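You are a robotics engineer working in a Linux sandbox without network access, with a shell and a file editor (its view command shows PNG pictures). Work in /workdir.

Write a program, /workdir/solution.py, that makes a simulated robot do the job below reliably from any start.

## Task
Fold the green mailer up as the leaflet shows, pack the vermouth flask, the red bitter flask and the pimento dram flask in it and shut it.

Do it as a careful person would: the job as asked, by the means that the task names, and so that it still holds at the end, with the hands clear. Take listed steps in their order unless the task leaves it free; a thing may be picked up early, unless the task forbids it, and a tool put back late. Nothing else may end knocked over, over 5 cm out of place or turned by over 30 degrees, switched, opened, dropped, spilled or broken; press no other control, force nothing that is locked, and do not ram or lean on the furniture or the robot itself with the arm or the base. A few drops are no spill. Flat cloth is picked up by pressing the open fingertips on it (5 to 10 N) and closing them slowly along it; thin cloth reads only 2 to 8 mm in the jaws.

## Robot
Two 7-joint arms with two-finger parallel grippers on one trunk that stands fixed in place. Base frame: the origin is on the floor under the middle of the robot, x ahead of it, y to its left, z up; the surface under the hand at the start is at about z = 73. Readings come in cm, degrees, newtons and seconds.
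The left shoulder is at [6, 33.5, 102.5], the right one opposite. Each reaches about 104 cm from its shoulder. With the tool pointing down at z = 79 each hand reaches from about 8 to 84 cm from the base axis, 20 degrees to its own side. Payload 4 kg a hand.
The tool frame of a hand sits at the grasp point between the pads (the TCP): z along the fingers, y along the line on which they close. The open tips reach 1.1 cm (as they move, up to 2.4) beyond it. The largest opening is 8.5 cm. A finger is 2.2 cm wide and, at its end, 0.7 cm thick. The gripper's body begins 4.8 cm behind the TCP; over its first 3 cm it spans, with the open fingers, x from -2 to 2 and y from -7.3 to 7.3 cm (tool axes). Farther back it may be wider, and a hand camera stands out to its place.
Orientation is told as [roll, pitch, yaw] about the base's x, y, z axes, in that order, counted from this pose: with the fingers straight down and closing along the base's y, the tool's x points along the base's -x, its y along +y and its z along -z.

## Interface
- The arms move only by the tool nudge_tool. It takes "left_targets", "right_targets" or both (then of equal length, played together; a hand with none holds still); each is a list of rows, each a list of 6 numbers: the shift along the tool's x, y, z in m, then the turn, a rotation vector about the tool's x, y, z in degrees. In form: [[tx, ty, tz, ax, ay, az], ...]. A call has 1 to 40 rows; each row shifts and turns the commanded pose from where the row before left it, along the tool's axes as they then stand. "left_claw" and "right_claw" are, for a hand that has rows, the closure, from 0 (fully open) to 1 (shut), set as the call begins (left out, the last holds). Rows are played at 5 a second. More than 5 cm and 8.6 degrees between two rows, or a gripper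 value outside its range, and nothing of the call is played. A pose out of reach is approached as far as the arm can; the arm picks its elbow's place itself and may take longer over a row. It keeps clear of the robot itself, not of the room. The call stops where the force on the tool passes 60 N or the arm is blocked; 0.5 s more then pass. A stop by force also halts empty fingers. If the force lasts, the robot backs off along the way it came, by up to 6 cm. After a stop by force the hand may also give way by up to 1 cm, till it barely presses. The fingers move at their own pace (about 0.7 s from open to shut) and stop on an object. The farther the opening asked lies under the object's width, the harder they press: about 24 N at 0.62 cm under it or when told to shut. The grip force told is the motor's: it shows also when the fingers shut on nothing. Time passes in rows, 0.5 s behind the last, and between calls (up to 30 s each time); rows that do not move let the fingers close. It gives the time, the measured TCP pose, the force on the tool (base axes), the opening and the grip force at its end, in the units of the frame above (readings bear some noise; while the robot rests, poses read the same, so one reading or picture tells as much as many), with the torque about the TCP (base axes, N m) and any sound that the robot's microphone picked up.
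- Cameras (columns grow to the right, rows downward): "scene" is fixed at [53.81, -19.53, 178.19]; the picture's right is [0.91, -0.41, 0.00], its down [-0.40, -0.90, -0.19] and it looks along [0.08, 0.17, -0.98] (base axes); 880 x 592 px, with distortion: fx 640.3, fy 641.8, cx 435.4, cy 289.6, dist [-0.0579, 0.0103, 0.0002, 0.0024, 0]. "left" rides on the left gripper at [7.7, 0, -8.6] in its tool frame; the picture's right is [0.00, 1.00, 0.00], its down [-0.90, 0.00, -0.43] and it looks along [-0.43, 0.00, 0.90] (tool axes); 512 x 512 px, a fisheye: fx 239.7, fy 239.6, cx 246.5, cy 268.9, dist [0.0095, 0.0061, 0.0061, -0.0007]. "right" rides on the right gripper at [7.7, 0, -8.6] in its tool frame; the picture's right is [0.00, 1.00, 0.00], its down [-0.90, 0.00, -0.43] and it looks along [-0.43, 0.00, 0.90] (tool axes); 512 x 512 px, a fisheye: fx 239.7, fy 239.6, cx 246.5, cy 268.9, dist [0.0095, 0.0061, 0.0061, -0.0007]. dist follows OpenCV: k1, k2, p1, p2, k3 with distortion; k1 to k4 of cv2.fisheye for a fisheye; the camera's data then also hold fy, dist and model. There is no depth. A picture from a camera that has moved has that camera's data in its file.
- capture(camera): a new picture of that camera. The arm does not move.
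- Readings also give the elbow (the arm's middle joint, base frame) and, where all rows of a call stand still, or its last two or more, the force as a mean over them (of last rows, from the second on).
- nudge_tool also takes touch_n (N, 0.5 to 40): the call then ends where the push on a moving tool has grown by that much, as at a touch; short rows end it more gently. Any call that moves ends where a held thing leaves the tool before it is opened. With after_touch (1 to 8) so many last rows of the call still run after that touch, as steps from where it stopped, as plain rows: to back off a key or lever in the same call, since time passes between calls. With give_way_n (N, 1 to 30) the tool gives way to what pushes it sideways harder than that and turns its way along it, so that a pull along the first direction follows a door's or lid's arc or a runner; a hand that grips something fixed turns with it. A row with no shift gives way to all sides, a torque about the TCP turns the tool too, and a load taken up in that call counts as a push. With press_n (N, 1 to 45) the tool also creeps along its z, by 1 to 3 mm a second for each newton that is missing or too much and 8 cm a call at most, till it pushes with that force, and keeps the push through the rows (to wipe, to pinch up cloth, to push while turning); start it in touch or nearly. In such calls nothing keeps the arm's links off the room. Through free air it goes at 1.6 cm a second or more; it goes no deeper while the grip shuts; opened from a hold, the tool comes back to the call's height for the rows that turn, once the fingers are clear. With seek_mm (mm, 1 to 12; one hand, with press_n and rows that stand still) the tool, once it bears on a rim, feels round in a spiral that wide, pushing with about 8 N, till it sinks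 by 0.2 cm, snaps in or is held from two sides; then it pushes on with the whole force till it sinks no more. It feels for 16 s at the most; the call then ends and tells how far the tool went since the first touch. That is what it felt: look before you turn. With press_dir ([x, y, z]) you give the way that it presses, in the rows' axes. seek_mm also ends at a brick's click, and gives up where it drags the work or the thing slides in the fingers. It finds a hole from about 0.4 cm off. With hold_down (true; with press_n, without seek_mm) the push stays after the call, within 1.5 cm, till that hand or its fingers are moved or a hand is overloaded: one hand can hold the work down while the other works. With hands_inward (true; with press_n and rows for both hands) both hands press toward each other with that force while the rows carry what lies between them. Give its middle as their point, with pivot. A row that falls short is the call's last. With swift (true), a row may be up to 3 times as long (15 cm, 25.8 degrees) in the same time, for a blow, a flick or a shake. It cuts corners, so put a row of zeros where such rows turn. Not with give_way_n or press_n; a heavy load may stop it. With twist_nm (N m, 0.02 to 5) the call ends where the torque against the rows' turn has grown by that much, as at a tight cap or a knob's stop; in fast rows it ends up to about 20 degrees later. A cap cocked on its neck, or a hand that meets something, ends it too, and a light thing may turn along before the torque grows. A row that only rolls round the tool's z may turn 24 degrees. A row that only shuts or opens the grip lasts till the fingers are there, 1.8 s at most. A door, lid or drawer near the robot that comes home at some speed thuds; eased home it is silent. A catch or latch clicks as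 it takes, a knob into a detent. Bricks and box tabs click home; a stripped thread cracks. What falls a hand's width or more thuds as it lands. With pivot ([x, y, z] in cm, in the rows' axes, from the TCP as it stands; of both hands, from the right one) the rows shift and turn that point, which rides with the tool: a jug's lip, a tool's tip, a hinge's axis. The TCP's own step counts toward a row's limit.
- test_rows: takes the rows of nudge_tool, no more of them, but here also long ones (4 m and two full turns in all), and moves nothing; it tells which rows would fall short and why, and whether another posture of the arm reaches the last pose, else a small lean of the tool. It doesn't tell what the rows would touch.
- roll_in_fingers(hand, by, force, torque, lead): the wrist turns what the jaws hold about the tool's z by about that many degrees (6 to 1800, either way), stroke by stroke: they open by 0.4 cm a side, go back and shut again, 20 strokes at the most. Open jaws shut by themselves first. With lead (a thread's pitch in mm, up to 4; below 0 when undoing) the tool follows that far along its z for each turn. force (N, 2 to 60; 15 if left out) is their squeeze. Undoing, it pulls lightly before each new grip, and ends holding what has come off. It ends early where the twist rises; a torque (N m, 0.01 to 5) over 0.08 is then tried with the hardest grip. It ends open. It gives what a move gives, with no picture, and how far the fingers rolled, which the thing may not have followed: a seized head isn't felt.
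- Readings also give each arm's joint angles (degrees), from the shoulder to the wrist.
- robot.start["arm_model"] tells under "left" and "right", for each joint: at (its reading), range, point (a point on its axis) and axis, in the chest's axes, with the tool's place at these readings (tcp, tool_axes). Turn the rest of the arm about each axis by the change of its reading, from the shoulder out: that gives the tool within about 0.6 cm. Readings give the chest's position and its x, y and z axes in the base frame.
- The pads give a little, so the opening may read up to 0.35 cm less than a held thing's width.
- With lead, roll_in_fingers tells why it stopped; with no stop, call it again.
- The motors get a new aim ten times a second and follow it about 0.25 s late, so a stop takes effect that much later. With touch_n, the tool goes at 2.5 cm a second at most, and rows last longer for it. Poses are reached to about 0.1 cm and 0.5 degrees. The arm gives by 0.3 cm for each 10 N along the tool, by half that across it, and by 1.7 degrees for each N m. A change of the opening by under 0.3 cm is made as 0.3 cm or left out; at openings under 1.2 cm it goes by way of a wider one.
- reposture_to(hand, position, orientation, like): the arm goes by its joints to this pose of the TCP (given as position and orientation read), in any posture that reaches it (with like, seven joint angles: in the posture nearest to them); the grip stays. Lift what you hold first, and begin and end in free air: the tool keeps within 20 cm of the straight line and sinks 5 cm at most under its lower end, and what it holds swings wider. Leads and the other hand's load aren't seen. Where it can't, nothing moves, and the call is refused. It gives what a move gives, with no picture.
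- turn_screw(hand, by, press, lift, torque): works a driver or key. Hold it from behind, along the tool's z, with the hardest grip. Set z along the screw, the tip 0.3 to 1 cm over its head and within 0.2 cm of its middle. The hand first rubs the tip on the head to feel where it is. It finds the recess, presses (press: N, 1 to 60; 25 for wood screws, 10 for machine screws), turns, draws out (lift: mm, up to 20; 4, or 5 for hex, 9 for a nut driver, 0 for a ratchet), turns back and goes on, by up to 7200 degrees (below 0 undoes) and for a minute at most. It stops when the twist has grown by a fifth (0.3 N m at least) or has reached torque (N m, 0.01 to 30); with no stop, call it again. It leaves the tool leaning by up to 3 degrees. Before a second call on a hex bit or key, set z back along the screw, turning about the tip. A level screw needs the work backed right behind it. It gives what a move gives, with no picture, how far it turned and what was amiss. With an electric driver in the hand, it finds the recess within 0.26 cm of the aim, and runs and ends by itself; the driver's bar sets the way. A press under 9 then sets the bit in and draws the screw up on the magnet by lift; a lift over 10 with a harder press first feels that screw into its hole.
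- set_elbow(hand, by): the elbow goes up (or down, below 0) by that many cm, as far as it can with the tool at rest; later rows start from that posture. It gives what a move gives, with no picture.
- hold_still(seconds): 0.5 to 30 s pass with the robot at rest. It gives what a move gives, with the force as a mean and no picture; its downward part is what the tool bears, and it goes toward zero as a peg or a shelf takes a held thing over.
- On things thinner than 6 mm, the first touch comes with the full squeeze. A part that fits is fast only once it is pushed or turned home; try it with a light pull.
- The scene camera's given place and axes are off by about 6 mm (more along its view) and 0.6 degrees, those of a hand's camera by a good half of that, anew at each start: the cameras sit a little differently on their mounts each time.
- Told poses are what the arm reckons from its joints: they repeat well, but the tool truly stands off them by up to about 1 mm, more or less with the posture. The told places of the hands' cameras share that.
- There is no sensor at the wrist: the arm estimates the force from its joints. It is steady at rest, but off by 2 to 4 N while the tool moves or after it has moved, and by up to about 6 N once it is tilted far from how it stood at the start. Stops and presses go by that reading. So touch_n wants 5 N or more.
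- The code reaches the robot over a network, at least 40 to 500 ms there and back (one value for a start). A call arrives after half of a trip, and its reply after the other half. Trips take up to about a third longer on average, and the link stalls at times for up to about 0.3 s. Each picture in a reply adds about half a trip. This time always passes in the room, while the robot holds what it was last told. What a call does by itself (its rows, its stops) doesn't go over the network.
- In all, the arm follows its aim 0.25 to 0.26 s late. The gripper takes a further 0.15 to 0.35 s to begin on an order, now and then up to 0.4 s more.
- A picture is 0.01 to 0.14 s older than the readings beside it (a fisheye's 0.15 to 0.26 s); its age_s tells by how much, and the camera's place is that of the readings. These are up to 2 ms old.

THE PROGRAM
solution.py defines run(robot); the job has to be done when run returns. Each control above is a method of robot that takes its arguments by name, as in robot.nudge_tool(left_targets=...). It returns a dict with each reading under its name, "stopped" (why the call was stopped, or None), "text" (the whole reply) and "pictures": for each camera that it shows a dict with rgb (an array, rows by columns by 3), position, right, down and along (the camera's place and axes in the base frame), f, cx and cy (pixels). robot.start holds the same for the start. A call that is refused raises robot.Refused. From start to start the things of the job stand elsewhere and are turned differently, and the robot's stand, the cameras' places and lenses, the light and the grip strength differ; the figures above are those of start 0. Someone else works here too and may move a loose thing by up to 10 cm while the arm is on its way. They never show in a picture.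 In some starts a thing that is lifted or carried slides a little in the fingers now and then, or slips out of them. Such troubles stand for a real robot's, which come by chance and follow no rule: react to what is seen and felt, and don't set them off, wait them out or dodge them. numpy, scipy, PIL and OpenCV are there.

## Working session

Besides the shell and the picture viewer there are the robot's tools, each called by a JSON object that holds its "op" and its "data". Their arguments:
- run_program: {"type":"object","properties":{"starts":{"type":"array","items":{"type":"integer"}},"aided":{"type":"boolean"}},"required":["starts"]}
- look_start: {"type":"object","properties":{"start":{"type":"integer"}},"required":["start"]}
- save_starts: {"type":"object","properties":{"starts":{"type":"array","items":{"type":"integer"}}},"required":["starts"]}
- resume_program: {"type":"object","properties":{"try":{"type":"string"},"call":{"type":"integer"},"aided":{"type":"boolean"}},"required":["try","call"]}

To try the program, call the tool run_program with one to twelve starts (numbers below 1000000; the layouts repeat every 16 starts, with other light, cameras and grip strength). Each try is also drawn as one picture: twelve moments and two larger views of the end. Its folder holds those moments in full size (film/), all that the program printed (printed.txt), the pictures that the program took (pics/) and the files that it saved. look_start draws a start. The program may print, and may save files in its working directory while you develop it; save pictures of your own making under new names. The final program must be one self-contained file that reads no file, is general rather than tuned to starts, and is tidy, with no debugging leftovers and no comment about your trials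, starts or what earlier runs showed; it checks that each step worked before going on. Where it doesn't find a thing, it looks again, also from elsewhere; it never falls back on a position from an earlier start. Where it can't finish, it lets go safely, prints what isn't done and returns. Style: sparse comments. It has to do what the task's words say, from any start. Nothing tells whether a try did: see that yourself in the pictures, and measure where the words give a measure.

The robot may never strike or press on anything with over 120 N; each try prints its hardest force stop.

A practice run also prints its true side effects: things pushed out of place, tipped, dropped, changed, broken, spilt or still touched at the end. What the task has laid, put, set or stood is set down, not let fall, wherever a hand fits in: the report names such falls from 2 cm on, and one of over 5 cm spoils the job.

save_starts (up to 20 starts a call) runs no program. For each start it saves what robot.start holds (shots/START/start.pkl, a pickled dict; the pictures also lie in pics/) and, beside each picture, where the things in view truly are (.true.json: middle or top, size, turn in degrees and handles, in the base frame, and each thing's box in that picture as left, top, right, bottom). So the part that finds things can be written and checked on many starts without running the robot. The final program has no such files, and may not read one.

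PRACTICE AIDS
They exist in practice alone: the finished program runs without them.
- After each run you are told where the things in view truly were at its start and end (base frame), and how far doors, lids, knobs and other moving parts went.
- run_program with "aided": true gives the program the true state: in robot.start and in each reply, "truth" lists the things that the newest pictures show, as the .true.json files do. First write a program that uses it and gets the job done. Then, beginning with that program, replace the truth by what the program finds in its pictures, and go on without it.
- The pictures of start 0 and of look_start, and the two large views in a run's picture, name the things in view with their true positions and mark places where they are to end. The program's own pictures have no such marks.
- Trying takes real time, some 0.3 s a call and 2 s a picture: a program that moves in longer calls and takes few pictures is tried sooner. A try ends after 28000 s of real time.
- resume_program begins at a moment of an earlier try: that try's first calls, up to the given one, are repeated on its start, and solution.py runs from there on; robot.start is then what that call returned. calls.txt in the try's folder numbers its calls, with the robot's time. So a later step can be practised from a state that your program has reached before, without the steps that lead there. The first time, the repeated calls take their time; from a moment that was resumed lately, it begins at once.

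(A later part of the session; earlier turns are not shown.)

```bash
cd /workdir; ls; ls runs | tail -20; wc -l solution.py; python -m py_compile solution.py && echo ok; grep -n "#" solution.py | head -80
```

```text
dev
pics
runs
shots
solution.py
start0
058_start120
058_start121
058_start122
058_start125
058_start126
058_start127
059_start115
060_start115
064_start128
064_start129
064_start130
064_start131
064_start132
064_start133
064_start134
064_start135
064_start136
064_start137
064_start138
064_start142
1587 solution.py
ok
44:# ---------------------------------------------------------------- the mailer
111:# ---------------------------------------------------------------- pictures
140:        # Wood is the warmest of what fills the middle of the table, whatever the colour cast.
305:    # The outline looks much the same after a third of a turn; only its edges tell.
315:# Glass, paper, and band with cap, as View.colour gives them relative to the paper.
406:# ---------------------------------------------------------------- the arms
413:# Upright hands in the mailer's frame, named by where the hand's camera sticks out.
510:                # Card that springs off a finger is told as a lost load: go on from here.
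576:# ---------------------------------------------------------------- the job
581:# Where the wrists come nearest to the shoulders and farthest from them.
584:# Points that should lie over bare table, and how much each matters.
719:    # ------------------------------------------------------------ looking
741:        # Creases can be told only once the pose is known, so they are judged anew after a shift.
825:    # ------------------------------------------------------------ between steps
914:    # ------------------------------------------------------------ making room
990:    # ------------------------------------------------------------ flasks
1216:    # ------------------------------------------------------------ folding
1385:            # A wall that has sprung back is bent already: the outer finger stands it up again.
1412:        # A wall that has not caught would wedge itself between half-open jaws.
1435:    # ------------------------------------------------------------ shutting
1524:    # ------------------------------------------------------------ the whole
```

```bash
cd /workdir; for s in 130 131 132; do echo "== $s"; cat runs/064_start$s/printed.txt; ls runs/064_start$s; done
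```

```text
== 130
pimento dram flask: the flask is not in the jaws
calls.txt
film
film.png
pics
printed.txt
solution.py
== 131
vermouth flask: the flask is not in the jaws
vermouth flask: the flask is not in the jaws
the right hand fell short
calls.txt
film
film.png
pics
printed.txt
solution.py
== 132
vermouth flask: the flask is not in the jaws
calls.txt
film
film.png
pics
printed.txt
solution.py
```

View /workdir/runs/064_start131/film.png

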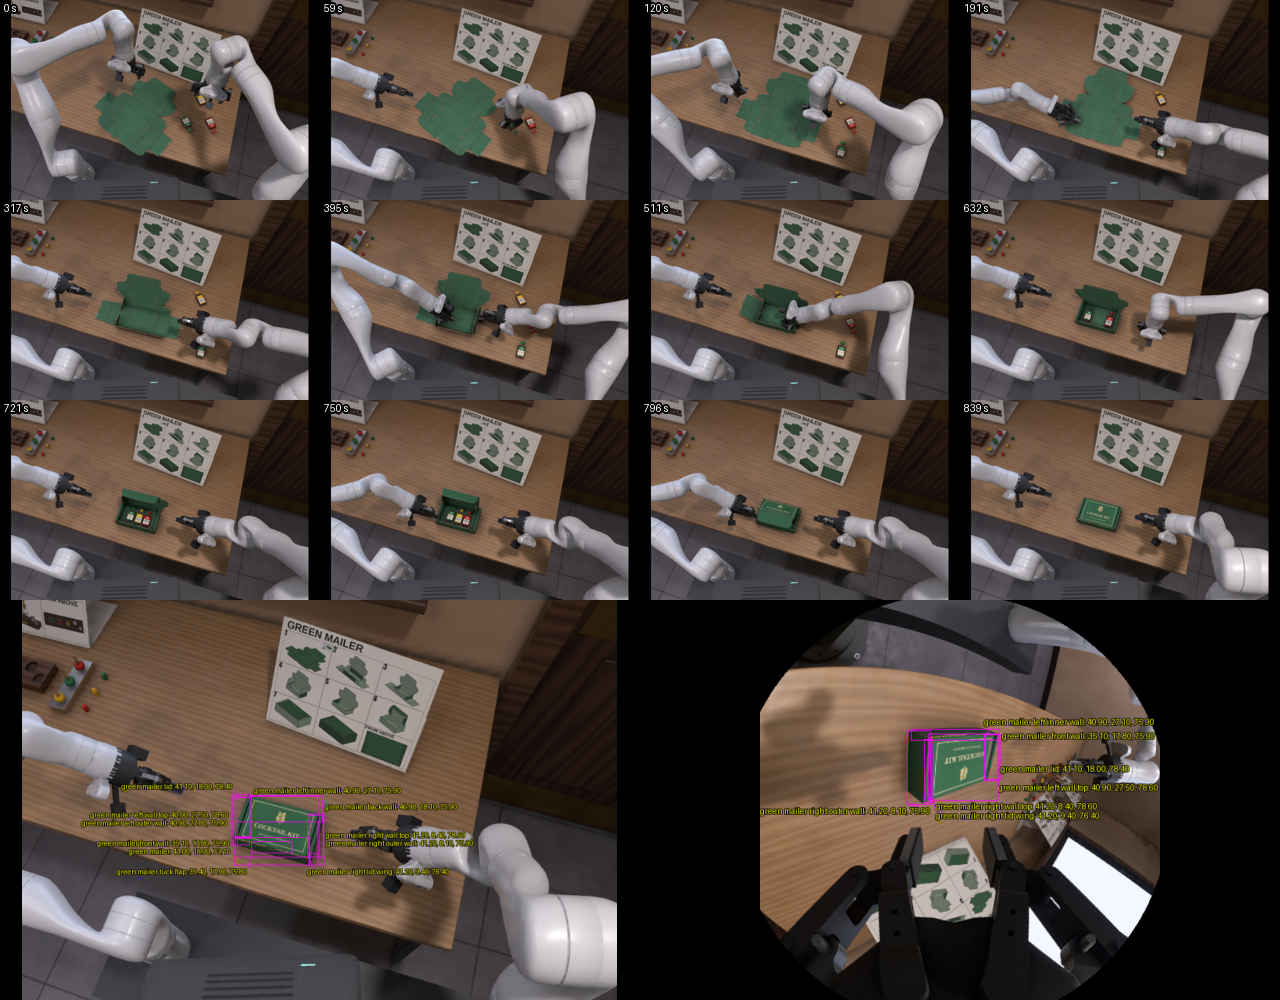

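```bash
cd /workdir; sed -n 1,420p solution.py
```

```text
"""Folds the mailer blank into a box, packs the three flasks in it and shuts it.

Lengths are in cm and angles in degrees. The mailer's frame has its origin on the table under
the middle of the base panel, Y toward the lid and X to the right as seen from the front wall.
"""
import math

import cv2
import numpy as np
from scipy.optimize import least_squares
from scipy.spatial.transform import Rotation

X, Y, Z = np.eye(3)
LEFT, RIGHT = -1, 1
SIDE = {LEFT: "left", RIGHT: "right"}
TABLE = 73.0
CARD = 0.3


class Failed(Exception):
    """A step did not work."""


def unit(v):
    return np.asarray(v, float) / np.linalg.norm(v)


def rot(axis, angle):
    return cv2.Rodrigues(unit(axis) * math.radians(angle))[0]


def rotvec(turn):
    return Rotation.from_matrix(turn).as_rotvec(degrees=True)


def wrap(angle):
    return (angle + 180) % 360 - 180


def cos_sin(angle):
    return math.cos(math.radians(angle)), math.sin(math.radians(angle))


# ---------------------------------------------------------------- the mailer

def mirrored(half):
    return half + [(-x, y) for x, y in reversed(half)]


def cutting_pattern():
    """Each panel's parent, a point on its crease, the way it extends and its corners."""
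    panels = {
        "base": (None, None, None, mirrored([(9.8, -5.9), (9.8, 5.9)])),
        "front": ("base", (0, -5.9), -Y, mirrored(
            [(0, -10.2), (0.8, -10.55), (1.15, -11.35), (9.5, -11.35), (9.5, -5.9)])),
        "back": ("base", (0, 5.9), Y, mirrored([(9.5, 5.9), (9.5, 11.4)])),
        "lid": ("back", (0, 11.4), Y, mirrored([(8.7, 11.4), (8.7, 22.85)])),
        "tuck": ("lid", (0, 22.85), Y, mirrored(
            [(8.15, 22.85), (8.15, 25.8), (7.85, 26.7), (7.2, 27.35), (6.2, 27.65)])),
    }
    ear = [(9.5, 6.25), (14.95, 6.25), (14.95, 9.55), (12.6, 10.95), (9.5, 11.15)]
    for s, side in SIDE.items():
        for name, parent, corners in (
            ("front ear", "front", [(x, -y) for x, y in ear]),
            ("back ear", "back", ear),
            ("outer", "base", [(9.8, -6), (15.35, -6), (15.35, 6), (9.8, 6)]),
            ("top", side + " outer", [(15.35, -5.6), (16, -5.6), (16, 5.6), (15.35, 5.6)]),
            ("inner", side + " top", [(16, -5.55), (21.35, -5.25), (21.35, 5.25), (16, 5.55)]),
            ("wing", "lid", [(8.7, 11.65), (9.8, 12.05), (10.8, 12.85), (11.7, 13.85),
                             (13.2, 16.4), (13.25, 20.55), (8.7, 22.15)]),
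        ):
            corners = [(s * x, y) for x, y in corners]
            panels[f"{side} {name}"] = (parent, corners[0], s * X, corners)
    return panels


def rim_points(corners, step=0.7):
    """Points all round a panel, anticlockwise."""
    ring = np.array(corners, float)
    if cv2.contourArea(ring.astype(np.float32), oriented=True) < 0:
        ring = ring[::-1]
    points = np.vstack([np.linspace(a, b, math.ceil(np.linalg.norm(b - a) / step), endpoint=False)
                        for a, b in zip(ring, np.roll(ring, -1, axis=0))])
    return np.column_stack([points, np.full(len(points), CARD / 2)])


PANELS = cutting_pattern()
RIMS = {name: rim_points(panel[3]) for name, panel in PANELS.items()}
RIM_ENDS = np.cumsum([len(rim) for rim in RIMS.values()])
FLAT = {name: 0.0 for name in PANELS if name != "base"}


def frame_of(state):
    return np.array([state["x"], state["y"], TABLE]), rot(Z, state["yaw"])


def rims_of(state):
    """Rim points and their panels' normals in the base frame, for a pose and crease angles."""
    poses = {"base": frame_of(state)}
    for name in FLAT:
        parent, crease, way, _ = PANELS[name]
        shift, turn = poses[parent]
        crease = np.array([*crease, CARD / 2])
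        fold = rot((way[1], -way[0], 0), state[name])
        poses[name] = shift + turn @ (crease - fold @ crease), turn @ fold
    points = np.vstack([RIMS[n] @ poses[n][1].T + poses[n][0] for n in PANELS])
    normals = np.repeat([poses[n][1][:, 2] for n in PANELS], np.diff(RIM_ENDS, prepend=0), axis=0)
    return points, normals


# ---------------------------------------------------------------- pictures

def grid(origin, turn, half, step):
    """Points of a plane as an image; columns run along its x, rows along its y."""
    xs, ys = (np.arange(-h, h + step / 2, step) for h in half)
    return origin + xs[None, :, None] * turn[:, 0] + ys[:, None, None] * turn[:, 1]


ROOM = grid(np.array([52.0, 8.0, TABLE]), np.eye(3), (46, 62), 0.5)
MID_TABLE = grid(np.array([48.0, 5.0, TABLE]), np.eye(3), (20, 32), 0.5)


def sample(image, pixels, outside=0.0):
    pixels = pixels.astype(np.float32)
    return cv2.remap(image, pixels[..., 0], pixels[..., 1], cv2.INTER_LINEAR, borderValue=outside)


class View:
    """A picture, with its pixels told apart as green card, wood or neither."""

    def __init__(self, camera, picture, mounts):
        self.camera, self.picture, self.mounts = camera, picture, mounts
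        self.place = np.array(picture["position"], float)
        self.axes = np.column_stack([picture[k] for k in ("right", "down", "along")])
        rgb = cv2.GaussianBlur(np.asarray(picture["rgb"], np.float32), (0, 0), 0.7)
        red, green, blue = np.moveaxis(np.log(rgb + 5), 2, 0)
        self.colour = np.dstack([0.35 * green, red - green, blue - green])
        warm, light = red - blue, rgb[..., 1]
        self.green = np.where(warm < 0.95, np.clip((2 * green - red - blue) / 0.66, 0, 1), 0)
        # Wood is the warmest of what fills the middle of the table, whatever the colour cast.
        bright = np.where((light > 55) & (self.green < 0.3), warm, np.nan)
        middle = sample(bright, self.project(MID_TABLE), np.nan)
        wood_warm = np.median(middle[middle > np.nanpercentile(middle, 92) - 0.2])
        wood = (warm > wood_warm - 0.25) & (warm < wood_warm + 0.3) & (self.green < 0.4)
        self.wood = (wood & (light > 0.36 * np.median(light[wood & (light > 55)]))).astype(np.float32)
        self.votes = (self.green > 0.5) - self.wood

    def project(self, points):
        mount = self.mounts[self.camera]
        local = ((points - self.place) @ self.axes - mount[:3]) @ cv2.Rodrigues(np.radians(mount[3:]))[0]
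        x, y, z = np.moveaxis(local, -1, 0)
        k = self.picture["dist"]
        if self.picture["model"] == "fisheye":
            r = np.hypot(x, y) + 1e-9
            t = np.minimum(np.arctan2(r, z), 1.5)
            t = t * (1 + t**2 * (k[0] + t**2 * (k[1] + t**2 * (k[2] + t**2 * k[3]))))
            u, v = x * t / r, y * t / r
        else:
            a, b = x / z, y / z
            q = a * a + b * b
            gain = 1 + q * (k[0] + q * (k[1] + q * k[4]))
            u = a * gain + 2 * k[2] * a * b + k[3] * (q + 2 * a * a)
            v = b * gain + 2 * k[3] * a * b + k[2] * (q + 2 * b * b)
        p = self.picture
        return np.stack([p["f"] * u + p["cx"], p["fy"] * v + p["cy"]], -1)

    def faces(self, rims):
        """Which face of the card each rim point shows to the camera."""
        points, normals = rims
        return np.sign(np.einsum("ij,ij->i", self.place - points, normals))[:, None]

    def outline(self, rims, faces):
        return self.project(rims[0] + rims[1] * faces * CARD / 2)

    def silhouette(self, pixels):
        mask = np.zeros(self.green.shape, np.uint8)
        for ring in np.split(np.rint(pixels * 8).astype(np.int32), RIM_ENDS[:-1]):
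            cv2.fillPoly(mask, [ring], 1, shift=3)
        return mask

    def agreement(self, rims):
        """Green less wood under the model, in square cm."""
        mask = self.silhouette(self.outline(rims, self.faces(rims)))
        scale = np.linalg.norm(rims[0][:RIM_ENDS[0]].mean(0) - self.place) / self.picture["f"]
        return cv2.mean(self.votes, mask)[0] * cv2.countNonZero(mask) * scale**2

    def edges(self, rims, reach):
        """Pairs points of the model's silhouette with the nearest edge from green to wood."""
        faces = self.faces(rims)
        pixels = self.outline(rims, faces)
        mask = self.silhouette(pixels).astype(np.float32)
        ahead = np.vstack([np.roll(ring, -1, 0) - np.roll(ring, 1, 0)
                           for ring in np.split(pixels, RIM_ENDS[:-1])])
        out = ahead[:, ::-1] * (-1, 1) * faces / (np.linalg.norm(ahead, axis=1, keepdims=True) + 1e-9)
        steps = np.arange(-reach - 3, reach + 3.1, 0.5)
        lines = pixels[:, None] + steps[None, :, None] * out[:, None]
        covered, middle = sample(mask, lines), len(steps) // 2
        on_edge = (covered[:, middle + 4:middle + 7].max(1) < 0.1) & (covered[:, middle - 5] > 0.9)
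        green, wood = sample(self.green, lines), sample(self.wood, lines)
        inside, outside = green[:, :-11], green[:, 11:]
        level = (inside + outside) / 2
        before, after = green[:, 5:-6] - level, green[:, 6:-5] - level
        found = (inside > 0.55) & (wood[:, 11:] > 0.9) & (before >= 0) & (after < 0)
        offset = np.where(found, steps[5:-6] + 0.5 * before / np.maximum(before - after, 1e-6), 99)
        offset = offset[np.arange(len(offset)), np.abs(offset).argmin(1)]
        paired = on_edge & (offset < 99)
        wrong = (wood[:, middle - 6] > 0.9) | (green[:, middle + 6] > 0.7)
        return {"index": np.flatnonzero(paired), "faces": faces[paired], "out": out[paired],
                "target": (pixels + offset[:, None] * out)[paired],
                "close": int(np.sum(on_edge & (np.abs(offset) < 2))),
                "wrong": int(np.sum(on_edge & wrong & (np.abs(offset) >= 2)))}


def agreement(views, state):
    rims = rims_of(state)
    return sum(view.agreement(rims) for view in views)


def search(views, state, spans, rounds=3, pull=0.0):
    """Coarse fit: tries each free value over its span in turn. A change must gain pull a degree."""
    guess, best = state, agreement(views, state)
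    for scale in 0.4 ** np.arange(rounds):
        for name, span in spans.items():
            middle = state[name]
            for change in (0.25, -0.25, 0.5, -0.5, 0.75, -0.75, 1, -1):
                trial = {**state, name: middle + change * span * scale}
                score = agreement(views, trial) - pull * sum(abs(trial[n] - guess[n]) for n in spans)
                if score > best + 0.3:
                    state, best = trial, score
    return state


def relocate(views, state):
    """Coarse fit of the pose after the mailer has been moved."""
    shifts = np.arange(-12, 13, 3)
    guesses = [{**state, "x": state["x"] + dx, "y": state["y"] + dy, "yaw": state["yaw"] + turn}
               for dx in shifts for dy in shifts for turn in (0, -20, 20)]
    return search(views, max(guesses, key=lambda guess: agreement(views, guess)),
                  {"x": 3, "y": 3, "yaw": 16}, rounds=4)


def refine(views, state, spreads, calibrate=False):
    """Fine fit to the edges, also of the cameras' mounts if asked. Gives the state and its support."""
    names, mounts = list(spreads), views[0].mounts
    cameras = sorted({view.camera for view in views}) if calibrate else []
    start = np.array([state[n] for n in names] + [0.0] * 6 * len(cameras))
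    spread = np.array([spreads[n] for n in names] + [0.3] * 6 * len(cameras))

    def unpack(values):
        for i, camera in enumerate(cameras):
            mounts[camera] = values[len(names) + 6 * i:][:6].copy()
        return {**state, **dict(zip(names, values))}

    def residuals(values):
        points, normals = rims_of(unpack(values))
        errors = np.concatenate([
            np.sum((view.outline((points[p["index"]], normals[p["index"]]), p["faces"])
                    - p["target"]) * p["out"], axis=1) for view, p in zip(views, pairs)])
        errors = errors / (1 + (errors / tolerance) ** 2) ** 0.4
        return np.concatenate([errors, (values - start) / spread])

    values = np.concatenate([start[:len(names)], *(mounts[c] for c in cameras)])
    for reach, tolerance in ((9, 4.0), (5, 2.0), (3, 1.0), (3, 1.0)):
        rims = rims_of(unpack(values))
        pairs = [view.edges(rims, reach) for view in views]
        values = least_squares(residuals, values, x_scale=spread, max_nfev=6).x
    close, wrong = (sum(p[key] for p in pairs) for key in ("close", "wrong"))
    return unpack(values), close / (close + wrong + 10)


def lid_angle(views, state):
    """The angle of a nearly shut lid at which its print looks alike to the cameras, if there is one."""
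    origin, turn = frame_of(state)

    def likeness(angle):
        tilt = turn @ rot(X, angle - 90)
        plane = grid(origin + turn @ (0, 5.85, 5.65) + tilt @ (0, -5.7, CARD / 2), tilt, (8.2, 5.2), 0.15)
        prints = np.array([sample(view.colour[..., 0], view.project(plane)) for view in views])
        prints = [cv2.GaussianBlur(p, (0, 0), 1) - cv2.GaussianBlur(p, (0, 0), 5) for p in prints]
        return np.corrcoef([p.ravel() for p in prints])[np.triu_indices(len(views), 1)]

    best = max(range(66, 99), key=lambda angle: np.sum(np.maximum(likeness(angle), 0) ** 2))
    return best if likeness(best).max() > 0.5 else None


def table_map(views, layer):
    return np.max([sample(getattr(view, layer), view.project(ROOM)) for view in views], axis=0)


def find_blank(views):
    green = cv2.morphologyEx((table_map(views, "green") > 0.6).astype(np.uint8), cv2.MORPH_OPEN,
                             np.ones((9, 9), np.uint8))
    count, labels, stats, _ = cv2.connectedComponentsWithStats(green)
    if count < 2:
        return None, 0
    middle = ROOM[labels == 1 + stats[1:, cv2.CC_STAT_AREA].argmax()].mean(0)

    def turned(yaw):
        x, y, _ = middle - rot(Z, yaw) @ (5.7 * Y)
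        return {**FLAT, "x": x, "y": y, "yaw": yaw}

    def misfit(state):
        return -agreement(views, state)

    # The outline looks much the same after a third of a turn; only its edges tell.
    guesses = [min(map(turned, range(yaw, yaw + 60, 10)), key=misfit) for yaw in range(-270, 90, 60)]
    for state in sorted((search(views, guess, {"x": 4, "y": 4, "yaw": 10}) for guess in guesses), key=misfit):
        views[0].mounts.update({view.camera: np.zeros(6) for view in views})
        state, support = refine(views, state, {"x": 3, "y": 3, "yaw": 10}, calibrate=True)
        if support > 0.8:
            break
    return state, support


# Glass, paper, and band with cap, as View.colour gives them relative to the paper.
FLASKS = {
    "vermouth": ((-0.35, 0.15, -0.1), (0, 0, 0), (-0.2, -0.5, -0.33)),
    "red bitter": ((-0.38, 0.38, -0.08), (0, 0, 0), (-0.35, 0.9, -0.05)),
    "pimento dram": ((-0.32, 0.2, -0.15), (0, 0, 0), (-0.05, 0.18, -0.85)),
}
FLASK_TOP = 2.2
BODY = -1.15


def flask_pattern(heading, step):
    """Where a lying flask shows glass, paper and its own colour; its cap points to heading."""
    plane = grid(np.zeros(3), np.eye(3), (step * round(4.8 / step),) * 2, step) @ rot(Z, heading)
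    along, across = plane[..., 0], np.abs(plane[..., 1])

    def patch(half, low, high):
        return (across <= half) & (along >= low) & (along <= high)

    colour = (patch(1.4, -0.35, 1.15) & ~patch(0.5, -0.3, 0.9)) | patch(0.7, 2.9, 4.05)
    return patch(1.95, -4.15, 1.9) & ~patch(1.6, -3.75, 1.35), patch(1.4, -3.05, -0.65), colour


def match_flasks(view, plane, headings, kinds):
    """Best (score, middle, heading) for each kind of flask whose top lies in this plane."""
    step = np.linalg.norm(plane[0, 1] - plane[0, 0])
    image = sample(view.colour, view.project(plane))
    power = np.sum(image**2, axis=2)
    best = {kind: (0.0, None, 0.0) for kind in kinds}
    for heading in headings:
        parts = np.array(flask_pattern(heading, step), np.float32)
        areas = parts.sum((1, 2))
        sums = np.array([cv2.filter2D(image, -1, part) for part in parts])
        spread = cv2.filter2D(power, -1, parts.sum(0)) - np.sum(sums.sum(0) ** 2, axis=2) / areas.sum()
        for kind in kinds:
            look = np.array(FLASKS[kind], np.float32)
            look -= areas @ look / areas.sum()
            contrast = float(areas @ np.sum(look**2, axis=1))
            shared = np.einsum("pijc,pc->ij", sums, look)
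            score = shared / np.sqrt(contrast * np.maximum(spread, 0.45 * contrast))
            at = np.unravel_index(score.argmax(), score.shape)
            if score[at] > best[kind][0]:
                best[kind] = (float(score[at]), plane[at] - FLASK_TOP * Z, float(heading))
    return best


def focus_flask(view, kind, found, reach=1.5):
    """Sharpens a rough find."""
    _, middle, heading = found
    plane = grid(middle + FLASK_TOP * Z, np.eye(3), (5 + reach,) * 2, 0.125)
    return match_flasks(view, plane, heading + np.arange(-15, 16, 2.5), [kind])[kind]


def find_flasks(views, kinds, plane=None):
    if plane is None:
        plane = grid(np.array([50.0, 0.0, TABLE + FLASK_TOP]), np.eye(3), (36, 52), 0.4)
    best = {}
    for view in views:
        for kind, found in match_flasks(view, plane, range(0, 360, 15), kinds).items():
            found = focus_flask(view, kind, found)
            if found[0] > best.get(kind, (0.78,))[0]:
                best[kind] = found
    return best


def cells(points):
    """Column and row of points of the table in ROOM."""
    return np.rint((points[..., :2] - ROOM[0, 0, :2]) / 0.5).astype(np.int32)


def footprint(state):
    mask = np.zeros(ROOM.shape[:2], np.uint8)
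    for ring in np.split(cells(rims_of(state)[0]), RIM_ENDS[:-1]):
        cv2.fillPoly(mask, [ring], 1)
    return mask


def open_table(views, state):
    """Where the table is bare or under the blank, without holes of a flask's size."""
    bare = cv2.morphologyEx((table_map(views, "wood") > 0.6).astype(np.uint8), cv2.MORPH_OPEN,
                            np.ones((5, 5), np.uint8))
    bare = cv2.morphologyEx(bare | footprint(state), cv2.MORPH_CLOSE, np.ones((17, 17), np.uint8))
    labels = cv2.connectedComponents(bare)[1]
    column, row = cells(frame_of(state)[0])
    return (labels == labels[row, column]).astype(np.uint8)


def clearance(mask):
    """Distance in cm from each cell to the nearest cell outside the mask."""
    return 0.5 * cv2.distanceTransform(mask.astype(np.uint8), cv2.DIST_L2, 5)


# ---------------------------------------------------------------- the arms

JAWS = 8.5
SHOULDER = {s: np.array([6.0, -33.5 * s, 102.5]) for s in SIDE}

POSTURE = [-10, 25, -45, 85, 18, 78, 145]

# Upright hands in the mailer's frame, named by where the hand's camera sticks out.
CAM_FRONT = np.column_stack([-Y, -X, -Z])
CAM_BACK = rot(Z, 180) @ CAM_FRONT
CAM_IN = {s: rot(Z, -90 * s) @ CAM_FRONT for s in SIDE}


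def lean(s, angle, turn):
    """The hand leaning out to its own side."""
```

```bash
cd /workdir; sed -n 420,990p solution.py
```

```text
    """The hand leaning out to its own side."""
    return rot(Y, s * angle) @ turn


def tip_depth(width):
    return math.sqrt(5.7**2 - (width / 2 - 0.6) ** 2) - 3.28


def tip(point, turn, width=0.0):
    """The pose that puts the middle between the fingertips at this point."""
    return np.asarray(point, float) - turn[:, 2] * tip_depth(width), turn


def shifted(pose, by):
    return pose[0] + by, pose[1]


def gap(a, b):
    return np.linalg.norm(a[0] - b[0]), np.linalg.norm(rotvec(a[1].T @ b[1]))


class Arms:
    """Moves the hands through poses given in the mailer's frame."""

    def __init__(self, robot):
        self.robot, self.reply = robot, robot.start
        self.origin, self.turn = np.zeros(3), np.eye(3)
        self.aim = {s: self.measured(s) for s in SIDE}
        self.clicks = 0

    def reading(self, s, name):
        return self.reply[f"{SIDE[s]}_{name}"]

    def measured(self, s):
        turn = Rotation.from_euler("xyz", self.reading(s, "orientation"), degrees=True).as_matrix()
        return np.array(self.reading(s, "position"), float), turn @ np.diag([-1.0, 1.0, -1.0])

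    def width(self, s):
        return self.reading(s, "gripper_width")

    def force(self, s):
        return self.turn.T @ self.reading(s, "ft_force")

    def local(self, pose):
        return self.turn.T @ (pose[0] - self.origin), self.turn.T @ pose[1]

    def pose(self, s):
        return self.local(self.aim[s])

    def note(self, reply):
        self.reply = reply
        self.clicks += sum(line.count("click") for line in reply["text"].splitlines()
                           if line.startswith("heard"))
        return reply["stopped"] or ""

    def wait(self, seconds):
        self.note(self.robot.hold_still(seconds=seconds))

    def fill_in(self, s, path, step):
        poses, last = [], self.aim[s]
        for point, turn in path:
            goal = self.origin + self.turn @ point, self.turn @ turn
            distance, angle = gap(last, goal)
            count = max(1, math.ceil(max(distance / step, angle / 8) - 1e-6))
            spin = np.radians(rotvec(last[1].T @ goal[1]))
            poses += [(last[0] + t * (goal[0] - last[0]), last[1] @ cv2.Rodrigues(t * spin)[0])
                      for t in np.arange(1, count + 1) / count]
            last = goal
        return poses

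    def play(self, paths, widths, step=4.0, resumes=4, **options):
        """Plays a path for each hand together and gives why it was stopped, if it was."""
        poses = {s: self.fill_in(s, path, step) for s, path in paths.items()}
        count = max(len(p) for p in poses.values())
        poses = {s: p + p[-1:] * (count - len(p)) for s, p in poses.items()}
        options.update({SIDE[s] + "_claw": 1 - w / JAWS for s, w in widths.items() if w is not None})
        done = 0
        while done < count:
            part = {s: p[done:done + 40] for s, p in poses.items()}
            for s in part:
                options[SIDE[s] + "_targets"] = [
                    [*map(float, a[1].T @ (b[0] - a[0]) / 100), *map(float, rotvec(a[1].T @ b[1]))]
                    for a, b in zip([self.aim[s]] + part[s], part[s])]
                self.aim[s] = part[s][-1]
            stopped = self.note(self.robot.nudge_tool(**options))
            if stopped or "press_n" in options:
                self.aim.update({s: self.measured(s) for s in part})
            if not stopped:
                done += 40
            elif "held thing left" in stopped and "press_n" not in options and resumes:
                # Card that springs off a finger is told as a lost load: go on from here.
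                resumes -= 1
                misses = [[np.dot(gap(self.aim[s], pose), (1, 0.3)) for pose in part[s]] for s in part]
                done += int(np.argmin(np.sum(misses, axis=0)))
                if any(max(np.divide(gap(self.aim[s], poses[s][done]), (4.9, 8.5))) > 1 for s in part):
                    return stopped
            else:
                return stopped
        return ""

    def move_both(self, paths, width=None, **options):
        stopped = self.play(paths, dict.fromkeys(paths, width), **options)
        if stopped and "held thing left" not in stopped:
            raise Failed(f"a hand was {stopped}")

    def move(self, s, path, width=None, **options):
        self.move_both({s: path}, width, **options)

    def settle(self, s):
        """In free air the hand stands where it is aimed; a press may have shifted that aim."""
        distance, angle = gap(self.aim[s], self.measured(s))
        if distance > 0.15 or angle > 0.7:
            self.aim[s] = self.measured(s)
        if distance > 2.5:
            raise Failed(f"the {SIDE[s]} hand fell short")

    def travel_both(self, paths, width=None):
        self.move_both(paths, width)
        for s in paths:
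            self.settle(s)

    def travel(self, s, path, width=None):
        self.travel_both({s: path}, width)

    def reposture(self, s):
        """Brings the arm, high over the table, into the posture that all paths reckon with."""
        place = np.array([42.0, -26.0 * s, 108.0])
        self.play({s: [self.local((place, self.aim[s][1]))]}, {})
        try:
            self.note(self.robot.reposture_to(hand=SIDE[s], position=place.tolist(),
                                              orientation=[0, 0, 0], like=POSTURE))
        except self.robot.Refused as refusal:
            print(refusal)
        self.aim[s] = self.measured(s)

    def spin_to(self, s, pose, middle=60):
        """A path between upright poses that leaves the last joint within half a turn of middle."""
        start = self.pose(s)
        change = (pose[1] @ start[1].T)[:2, 0]
        change = math.degrees(math.atan2(change[1], change[0]))
        here, there = (self.origin + self.turn @ p[0] - SHOULDER[s] for p in (start, pose))
        swing = math.degrees(math.atan2(there[1], there[0]) - math.atan2(here[1], here[0]))
        joint = self.reading(s, "joint angles")[6] + s * (change - swing)
        change -= s * 360 * round((joint - middle) / 360)
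        return [(start[0] + t * (pose[0] - start[0]), rot(Z, t * change) @ start[1])
                for t in (0.2, 0.4, 0.6, 0.8)] + [pose]

    def press(self, s, pose, force, rows=5, **options):
        self.move(s, [pose] * rows, press_n=force, press_dir=[*map(float, -pose[1][2])], **options)

    def let_up(self, s):
        """Ends a press."""
        self.move(s, [shifted(self.pose(s), Z)])
        self.aim[s] = self.measured(s)


# ---------------------------------------------------------------- the job

CAMERAS = ("scene", "left", "right")
REST = {s: tip((20 * s, -2, 21), rot(X, 15) @ lean(s, 45, CAM_FRONT)) for s in SIDE}
WORK_AREA = mirrored([(12, -16), (12, -12), (28.5, -12), (28.5, 12), (18, 12), (18, 31)])
# Where the wrists come nearest to the shoulders and farthest from them.
WRISTS = {LEFT: [(-48, 9, 23), (-41, -10, 21), (-31, -11, 46), (-23, -6, 33)],
          RIGHT: [(2, 5, 55), (34, 25, 21), (44, 25, 29), (14, -14, 33), (43, -10, 22)]}
# Points that should lie over bare table, and how much each matters.
TABLE_NEEDED = np.array(
    [(x, y, 1) for x in range(-24, 25, 3) for y in np.arange(-8.5, 30) if y < 9 or -15 < x < 22]
    + [(x, y, 0.03) for x in range(28, 38) for y in range(-6, 20, 3)])
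DRAG_SPOTS = mirrored([(0, -8), (12, -8.5), (18.5, 0), (12, 8.5), (10.7, 18.5), (0, 25)])
GRIP_AT = -0.8
GRIP_HEIGHT = 0.75
PACK_Y = 0.3
CLEAR_OF_LID = 26.5
LOW, OVER_WALLS = 3.2, 7.0


def placed(state, points):
    """Points given in the mailer's frame, in the base frame."""
    origin, turn = frame_of(state)
    points = np.asarray(points, float)
    return origin + points @ turn.T[:points.shape[-1]]


def displacement(before, after):
    """How far the side walls have moved at most."""
    walls = [(9.8 * s, 0) for s in SIDE]
    return np.linalg.norm(placed(after, walls) - placed(before, walls), axis=1).max()


def flask_axis(middle, heading):
    return middle + np.outer((-2.3, 0, 2.3), rot(Z, heading)[:, 0])


def reach_margin(s, wrists):
    distance = np.linalg.norm(wrists - SHOULDER[s], axis=-1)
    return np.minimum(distance - 24, 72 - distance)


def drag_path(start, goal):
    """The blank turns at whichever end is nearer to the robot, clear of what stands behind."""
    near = min(start["x"], goal["x"])
    turn = (start["yaw"] - goal["yaw"] + 115) % 360 - 115
    stops = np.array([(start["x"], start["y"], goal["yaw"] + turn), (near, start["y"], goal["yaw"] + turn),
                      (near, goal["y"], goal["yaw"]), (goal["x"], goal["y"], goal["yaw"])])
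    path = [stops[0]]
    for a, b in zip(stops, stops[1:]):
        path += list(np.linspace(a, b, 1 + math.ceil(np.max(np.abs(b - a) / (2, 2, 5))))[1:])
    return [{**start, "x": x, "y": y, "yaw": yaw} for x, y, yaw in path]


def drag_stroke(path, spots):
    """The two spots that the hands can follow farthest along the path, and that part of it."""
    tracks = np.array([placed(state, spots) for state in path]).swapaxes(0, 1)

    def merit(pair):
        left, right = tracks[pair[0]], tracks[pair[1]]
        margin = np.minimum.reduce([left[:, 1] - right[:, 1] - 19, np.minimum(left, right)[:, 0] - 26,
                                    reach_margin(LEFT, left + 34 * Z), reach_margin(RIGHT, right + 34 * Z)])
        count = int(np.argmin(np.append(margin, -1) > 0))
        return count, np.linalg.norm(left[0] - right[0]) + min(margin[:max(count, 1)].min(), 5)

    pair = max(np.ndindex(len(tracks), len(tracks)), key=merit)
    return {LEFT: spots[pair[0]], RIGHT: spots[pair[1]]}, path[:merit(pair)[0]]


def jaws_at_wall(s, tilt, width, height, outer=9.95):
    """Jaws across a side wall, told by the outer fingertip."""
    cos, sin = cos_sin(tilt)
    return tip((s * (outer - cos * width / 2), 0, height + sin * width / 2),
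               lean(s, tilt, CAM_FRONT), width)


def jaws_rolling(s, bend, tilt, along, width=5.2):
    """The inner fingertip on the inner wall, bent over so far; the other stays outside."""
    cos, sin = cos_sin(bend)
    off = 0.3 + 0.7 * max(cos_sin(bend + tilt)[0], 0)
    x, z = 9.55 - along * sin + off * cos, 5.8 + along * cos + off * sin
    cos, sin = cos_sin(tilt)
    return jaws_at_wall(s, tilt, width, z - width * sin, max(x + width * cos, 9.95))


def jaws_on_lid(angle, tilt, width):
    """The far fingertip on the lid, tipped forward so far; the near one reaches over the tuck."""
    point = np.array([1, 5.85, 5.65]) + rot(X, angle) @ (0, 0.15, 8.15)
    return tip(point - rot(X, tilt) @ Y * width / 2, rot(X, tilt) @ CAM_IN[RIGHT], width)


class Edge:
    """The free edge of a flat flap. One fingertip rubs it up by first, the other slips under it."""

    def __init__(self, turn, crease, out, length, first, width=5.0, low=-0.05):
        self.turn, self.crease, self.out = turn, np.array(crease), out
        self.length, self.first, self.width, self.low = length, first, width, low

    def pose(self, height, rubber, under, tilt=0):
        """From the edge's height, and each fingertip's height and depth past the edge."""
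        along, span = np.cross(Z, self.out), self.width + 0.7
        reach, slope = math.sqrt(self.length**2 - height**2), math.tan(math.radians(tilt))
        a, b = (self.crease + self.out * (reach - depth - (height - z) * slope) + Z * z + along * side
                for side, (z, depth) in ((-span / 2, rubber), (span / 2, under)))
        y, z = unit(b - a), rot(along, tilt) @ -Z
        z = unit(z - y * (z @ y))
        y *= np.sign(y @ self.turn[:, 1])
        x = np.cross(y, z)
        return tip((a + b) / 2 + 1.1 * x * np.sign(x @ self.out), np.column_stack([x, y, z]), self.width)

    def beside(self, *places):
        return [self.pose(0, (z, depth), (z, depth - 0.4)) for z, depth in places]

    def rubbing(self, bite):
        path = [self.pose(0, (self.low, bite), (self.low, -0.4))] * 3
        return path + [self.pose(z, (z, bite), (self.low, -0.4)) for z in self.first * np.array([0.5, 1, 1])]

    def lifting(self, top, bite, push):
        first = self.first
        path = [self.pose(first, (first, rubber), (self.low, under))
                for rubber, under in ((bite, 0), (bite, push), (-0.3, push))]
        for angle in np.linspace(math.degrees(math.asin(first / self.length)), top, 11)[1:]:
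            height = self.length * cos_sin(angle)[1]
            z = height - np.interp(angle, (25, 45), (first, max(first, 1.3)))
            depth = push * np.interp(angle, (15, 35), (1, 0.2))
            path.append(self.pose(height, (z, np.interp(angle, (15, 30), (-0.3, depth))), (z, depth),
                                  np.interp(z, (0.1, 1.2), (0, 15))))
        return path

    def lowering(self, top):
        return [self.pose(z, (z - 1.3, 0), (z - 1.3, 0), 15)
                for z in self.length * np.sin(np.radians(np.linspace(top, 17, 4)[1:]))]


class Job:
    def __init__(self, robot):
        self.robot, self.arms = robot, Arms(robot)
        self.mounts = {camera: np.zeros(6) for camera in CAMERAS}
        self.box = self.table = None
        self.site = {"x": 45, "y": 10, "yaw": -90}
        self.flasks, self.seen, self.snapped = {}, [], set()
        self.repeat = 0

    # ------------------------------------------------------------ looking

    def view(self, camera):
        return View(camera, self.robot.capture(camera=camera)["pictures"][camera], self.mounts)

    def views(self):
        return [self.view(camera) for camera in CAMERAS]

    def adopt(self, state):
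        self.box = state
        self.arms.origin, self.arms.turn = frame_of(state)

    def rolled(self):
        return [s for s in SIDE if self.box[SIDE[s] + " outer"] > 80]

    def look(self, *guesses):
        """Updates the mailer's pose and creases and gives how far it has moved."""
        views, before = self.views(), self.box
        names = {name for guess in guesses for name in guess if not name.endswith(("top", "inner"))}
        springy = ["lid"] if self.rolled() else ["front", "back", "lid"] if before["back"] > 40 else []
        spreads = {"x": 1, "y": 1, "yaw": 3, **dict.fromkeys(springy, 4), **dict.fromkeys(sorted(names), 6)}
        start = before
        # Creases can be told only once the pose is known, so they are judged anew after a shift.
        for others in ([{}], [{}, {name: before[name] for name in FLAT}]):
            states = [search(views, {**start, **guess}, dict.fromkeys(sorted(names), 25), pull=0.4)
                      for guess in (*guesses, *others)]
            state, support = refine(views, max(states, key=lambda s: agreement(views, s)), spreads)
            if support > 0.8 and displacement(before, state) < 0.8:
                break
            start = state if support > 0.8 else relocate(views, state)
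        if support < 0.55:
            raise Failed("the mailer is not seen as expected")
        self.adopt(state)
        self.seen = views
        return math.hypot(state["x"] - before["x"], state["y"] - before["y"])

    def look_round(self, *guesses):
        """Looks with the hands at rest, and from elsewhere if the mailer is not made out."""
        for place in (None, (27, -6, 27), (24, 6, 31)):
            if place:
                self.arms.travel_both({s: [self.at_site(tip(np.multiply(place, (s, 1, 1)), REST[s][1]))] * 2
                                       for s in SIDE})
                guesses += ({name: self.box[name] for name in FLAT},)
            try:
                self.look(*guesses)
                break
            except Failed as trouble:
                print(trouble)
        else:
            raise Failed("the mailer is lost from sight")
        if place:
            self.arms.travel_both({s: [self.at_site(REST[s])] * 2 for s in SIDE})

    def watch_flasks(self):
        lost = [kind for kind, found in self.flasks.items()
                if all(focus_flask(view, kind, found)[0] < 0.7 for view in self.seen)]
        if lost:
            self.flasks.update(find_flasks(self.seen, lost))

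    def survey(self):
        """Finds the blank, the flasks and the room on the table."""
        self.arms.origin, self.arms.turn = frame_of(self.site)
        views = [View(c, self.robot.start["pictures"][c], self.mounts) for c in CAMERAS]
        for spread, ahead in ((28, 0), (18, 10), (34, -6), (None, None)):
            state, support = find_blank(views)
            self.flasks = find_flasks(views, FLASKS)
            if support > 0.8 and (len(self.flasks) == len(FLASKS) or spread is None):
                break
            if spread is None:
                raise Failed("the flat mailer is not found")
            self.arms.travel_both({s: [tip((s * spread, ahead, 30), CAM_FRONT)] * 2 for s in SIDE})
            views = self.views()
        self.adopt(state)
        self.table = open_table(views, state)
        self.choose_site()

    def site_cost(self, site):
        """Small where both hands reach all round the mailer and the table is bare."""
        def bare(points):
            column, row = np.clip(cells(placed(site, points)), 0, np.array(ROOM.shape[1::-1]) - 1).T
            return self.table[row, column] > 0

        margin = min(reach_margin(s, placed(site, WRISTS[s])).min() for s in SIDE)
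        inner, outer = bare([(0, -10), (0, -13.5)])
        return (TABLE_NEEDED[:, 2] @ ~bare(TABLE_NEEDED[:, :2]) + max(4.5 - margin, 0) ** 2
                + (0 if outer else 12 if inner else 5) + 0.15 * abs(wrap(site["yaw"] + 90))
                + 0.25 * abs(site["y"] - 13))

    def choose_site(self):
        sites = [{"x": x, "y": y, "yaw": yaw}
                 for x in np.arange(36, 58, 0.5) for y in range(4, 19) for yaw in (-90, -95, -100)]
        self.site = min(sites, key=self.site_cost)

    def calibrate(self):
        """Fits each camera's mount to the flat blank, seen with the hands turned three ways."""
        views = [self.view("scene")]
        for path_of in (lambda s: [tip((17 * s, 4, 21), lean(s, 25, CAM_IN[s]))] * 2,
                        lambda s: [tip((16 * s, -2, 22), CAM_BACK)] * 2,
                        lambda s: [tip((18 * s, -2, 22), CAM_IN[s]), REST[s], REST[s]]):
            self.arms.travel_both({s: path_of(s) for s in SIDE}, 0)
            views += [self.view(side) for side in SIDE.values()]
        state, support = refine(views, self.box, {"x": 1, "y": 1, "yaw": 3}, calibrate=True)
        if support < 0.9:
            raise Failed("the views of the blank disagree")
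        self.adopt(state)

    # ------------------------------------------------------------ between steps

    def at_site(self, pose):
        """A pose told as if the mailer stood at its site."""
        origin, turn = frame_of(self.site)
        return self.arms.local((origin + turn @ pose[0], turn @ pose[1]))

    def rest(self, s, *via):
        self.arms.travel(s, [*via, self.at_site(REST[s]), self.at_site(REST[s])])

    def stand_up(self, s, height):
        point, turn = self.arms.pose(s)
        upright = turn[2, 2] < -0.93
        if point[2] < height or not upright:
            point[2] = max(point[2], height)
            self.arms.travel(s, [(point, turn if upright else self.at_site(tip(point, CAM_FRONT))[1])])

    def rest_upright(self, s):
        """To rest from any upright pose in free air."""
        self.arms.travel(s, self.arms.spin_to(s, self.at_site(tip((20 * s, -4, 22), CAM_FRONT))))
        self.rest(s)

    def withdraw(self):
        """Takes both hands clear from wherever they are."""
        for s in (RIGHT, LEFT):
            self.arms.aim[s] = self.arms.measured(s)
            point, turn = pose = self.arms.pose(s)
            if gap(pose, self.at_site(REST[s]))[0] < 2:
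                continue
            if 0.2 < self.arms.width(s) < 4.5:
                self.arms.play({s: [pose] * 3}, {s: self.arms.width(s) + 1.5})
            self.arms.play({s: [shifted(pose, Z - 6 * turn[:, 2])]}, {})
            self.arms.aim[s] = self.arms.measured(s)
            point = self.arms.pose(s)[0]
            high = np.array([point[0], point[1], max(point[2], 25)])
            self.arms.play({s: [(high, turn)]}, {})
            self.arms.aim[s] = self.arms.measured(s)
            try:
                (self.rest_upright if turn[2, 2] < -0.93 else self.rest)(s)
            except Failed:
                self.arms.reposture(s)
                self.rest_upright(s)

    def give_up(self):
        """Lowers a held flask till it bears, and takes the hands clear."""
        if self.holds_flask():
            pose = self.arms.pose(RIGHT)
            self.arms.play({RIGHT: [shifted(pose, -pose[0][2] * Z)]}, {}, step=0.4, resumes=0, touch_n=8)
        self.withdraw()

    def attempt(self, act, guesses, done):
        """Does a step and looks at the result, again if need be."""
        for repeat in range(3):
            if done():
                return
            self.repeat = repeat
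            try:
                self.keep_in_place()
                act()
            except Failed as trouble:
                print(trouble)
                self.withdraw()
            self.look_round(*guesses)
        if not done():
            raise Failed("the card does not stay as folded")

    def hold(self, s, x, y, turn, above=8):
        """Holds the card to the table with the shut fingers."""
        low = CARD + 1.1 * abs(turn[2, 0]) + 0.7 * abs(turn[2, 1])
        self.arms.move(s, [tip((x, y, low + z), turn) for z in (above, 0.4)], 0)
        self.arms.press(s, tip((x, y, low + 0.1), turn), 35, hold_down=True)

    def check_still(self, *guesses):
        if self.look(*guesses) > 1.2:
            raise Failed("the mailer has been moved")

    def unpin(self, s, way):
        self.arms.let_up(s)
        self.rest(s, shifted(self.arms.pose(s), way))

    def pin_base(self, s):
        turn = lean(s, 35, CAM_IN[s])
        self.arms.travel(s, [tip((14 * s, -3, 16), turn), tip((4 * s, -2, 13), turn)], 0)
        self.hold(s, 2 * s, -1, turn, above=6)
        self.check_still()

    def unpin_base(self, s):
        self.unpin(s, np.array([6 * s, -2, 12]))

    # ------------------------------------------------------------ making room

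    def misplaced(self, slack):
        if not self.rolled():
            return self.site_cost(self.box) > self.site_cost(self.site) + slack
        return (self.box["left wing"] < 20
                and max(abs(self.box["x"] - self.site["x"]), abs(self.box["y"] - self.site["y"]),
                        abs(wrap(self.box["yaw"] - self.site["yaw"])) / 4) > 4.5)

    def keep_in_place(self, slack=25):
        """Clears the work area and brings the mailer to the site unless it stands well enough."""
        self.watch_flasks()
        self.clear_way()
        for _ in range(5):
            if not self.misplaced(slack):
                break
            slack = 3
            try:
                (self.drag_by_wall if self.rolled() else self.drag)()
            except Failed as trouble:
                print(trouble)
                self.withdraw()
            self.look_round()

    def drag(self):
        """Slides the mailer toward the site under a finger of each hand."""
        arms, spots = self.arms, DRAG_SPOTS
        if self.box["back"] > 10:
            spots = [(18.5 * s, 0) if self.box[SIDE[s] + " outer"] < 10 else (5 * s, -1) for s in SIDE]
        spots, path = drag_stroke(drag_path(self.box, self.site), spots)
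        if len(path) < 2:
            raise Failed("the mailer is out of reach")

        def touching(s, state, height=0.0):
            return arms.local(tip(placed(state, (*spots[s], CARD + height)), rot(Z, -90) @ CAM_FRONT))

        arms.travel_both({s: [touching(s, path[0], z) for z in (22, 12)] for s in SIDE}, 0)
        self.check_still()
        arms.travel_both({s: [touching(s, path[0], 0.5)] for s in SIDE})
        for states in (path[:1] * 5, path + path[-1:]):
            arms.move_both({s: [touching(s, state) for state in states] for s in SIDE}, press_n=10)
        self.adopt(path[-1])
        arms.travel_both({s: [shifted(arms.pose(s), z * Z) for z in (1, 18)] for s in SIDE})
        arms.travel_both({s: [self.at_site(REST[s])] * 2 for s in SIDE})

    def drag_by_wall(self):
        """Slides the box to the site by its finished right wall."""
        arms, s = self.arms, RIGHT
        path = drag_path(self.box, self.site)
        point, turn = grip = tip((9.45 * s, -2, 3.6), rot(X, 15) @ CAM_FRONT, 1)
        away = -10 * turn[:, 2]
        arms.travel(s, [shifted(grip, away + 8 * s * X), shifted(grip, away)], 3.4)
        self.check_still()
        arms.move(s, [grip])
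        arms.move(s, [grip] * 4, 0)
        arms.move(s, [arms.local((placed(state, point), frame_of(state)[1] @ turn)) for state in path])
        self.adopt(path[-1])
        arms.move(s, [grip] * 3, 3.4)
        self.rest(s, shifted(grip, away), shifted(grip, away + 8 * s * X))

    def keep_out(self):
        """Distance of each cell of the table from where the mailer and the hands will pass."""
        mask = np.max([footprint(state) for state in drag_path(self.box, self.site)], axis=0)
        cv2.fillPoly(mask, [cells(placed(self.site, WORK_AREA))], 1)
        return clearance(mask == 0)

    def clear_way(self):
        room = self.keep_out()
        for kind in sorted(self.flasks, key=lambda k: -self.flasks[k][1][1]):
            column, row = cells(flask_axis(*self.flasks[kind][1:])).T
            if room[row, column].min() < 2.8 and not any(self.carry(kind, self.park) for _ in range(4)):
                raise Failed(f"the {kind} flask is in the way")
        if gap(self.arms.pose(RIGHT), self.at_site(REST[RIGHT]))[0] > 2:
            self.stand_up(RIGHT, 20)
            self.rest_upright(RIGHT)

    # ------------------------------------------------------------ flasks
```

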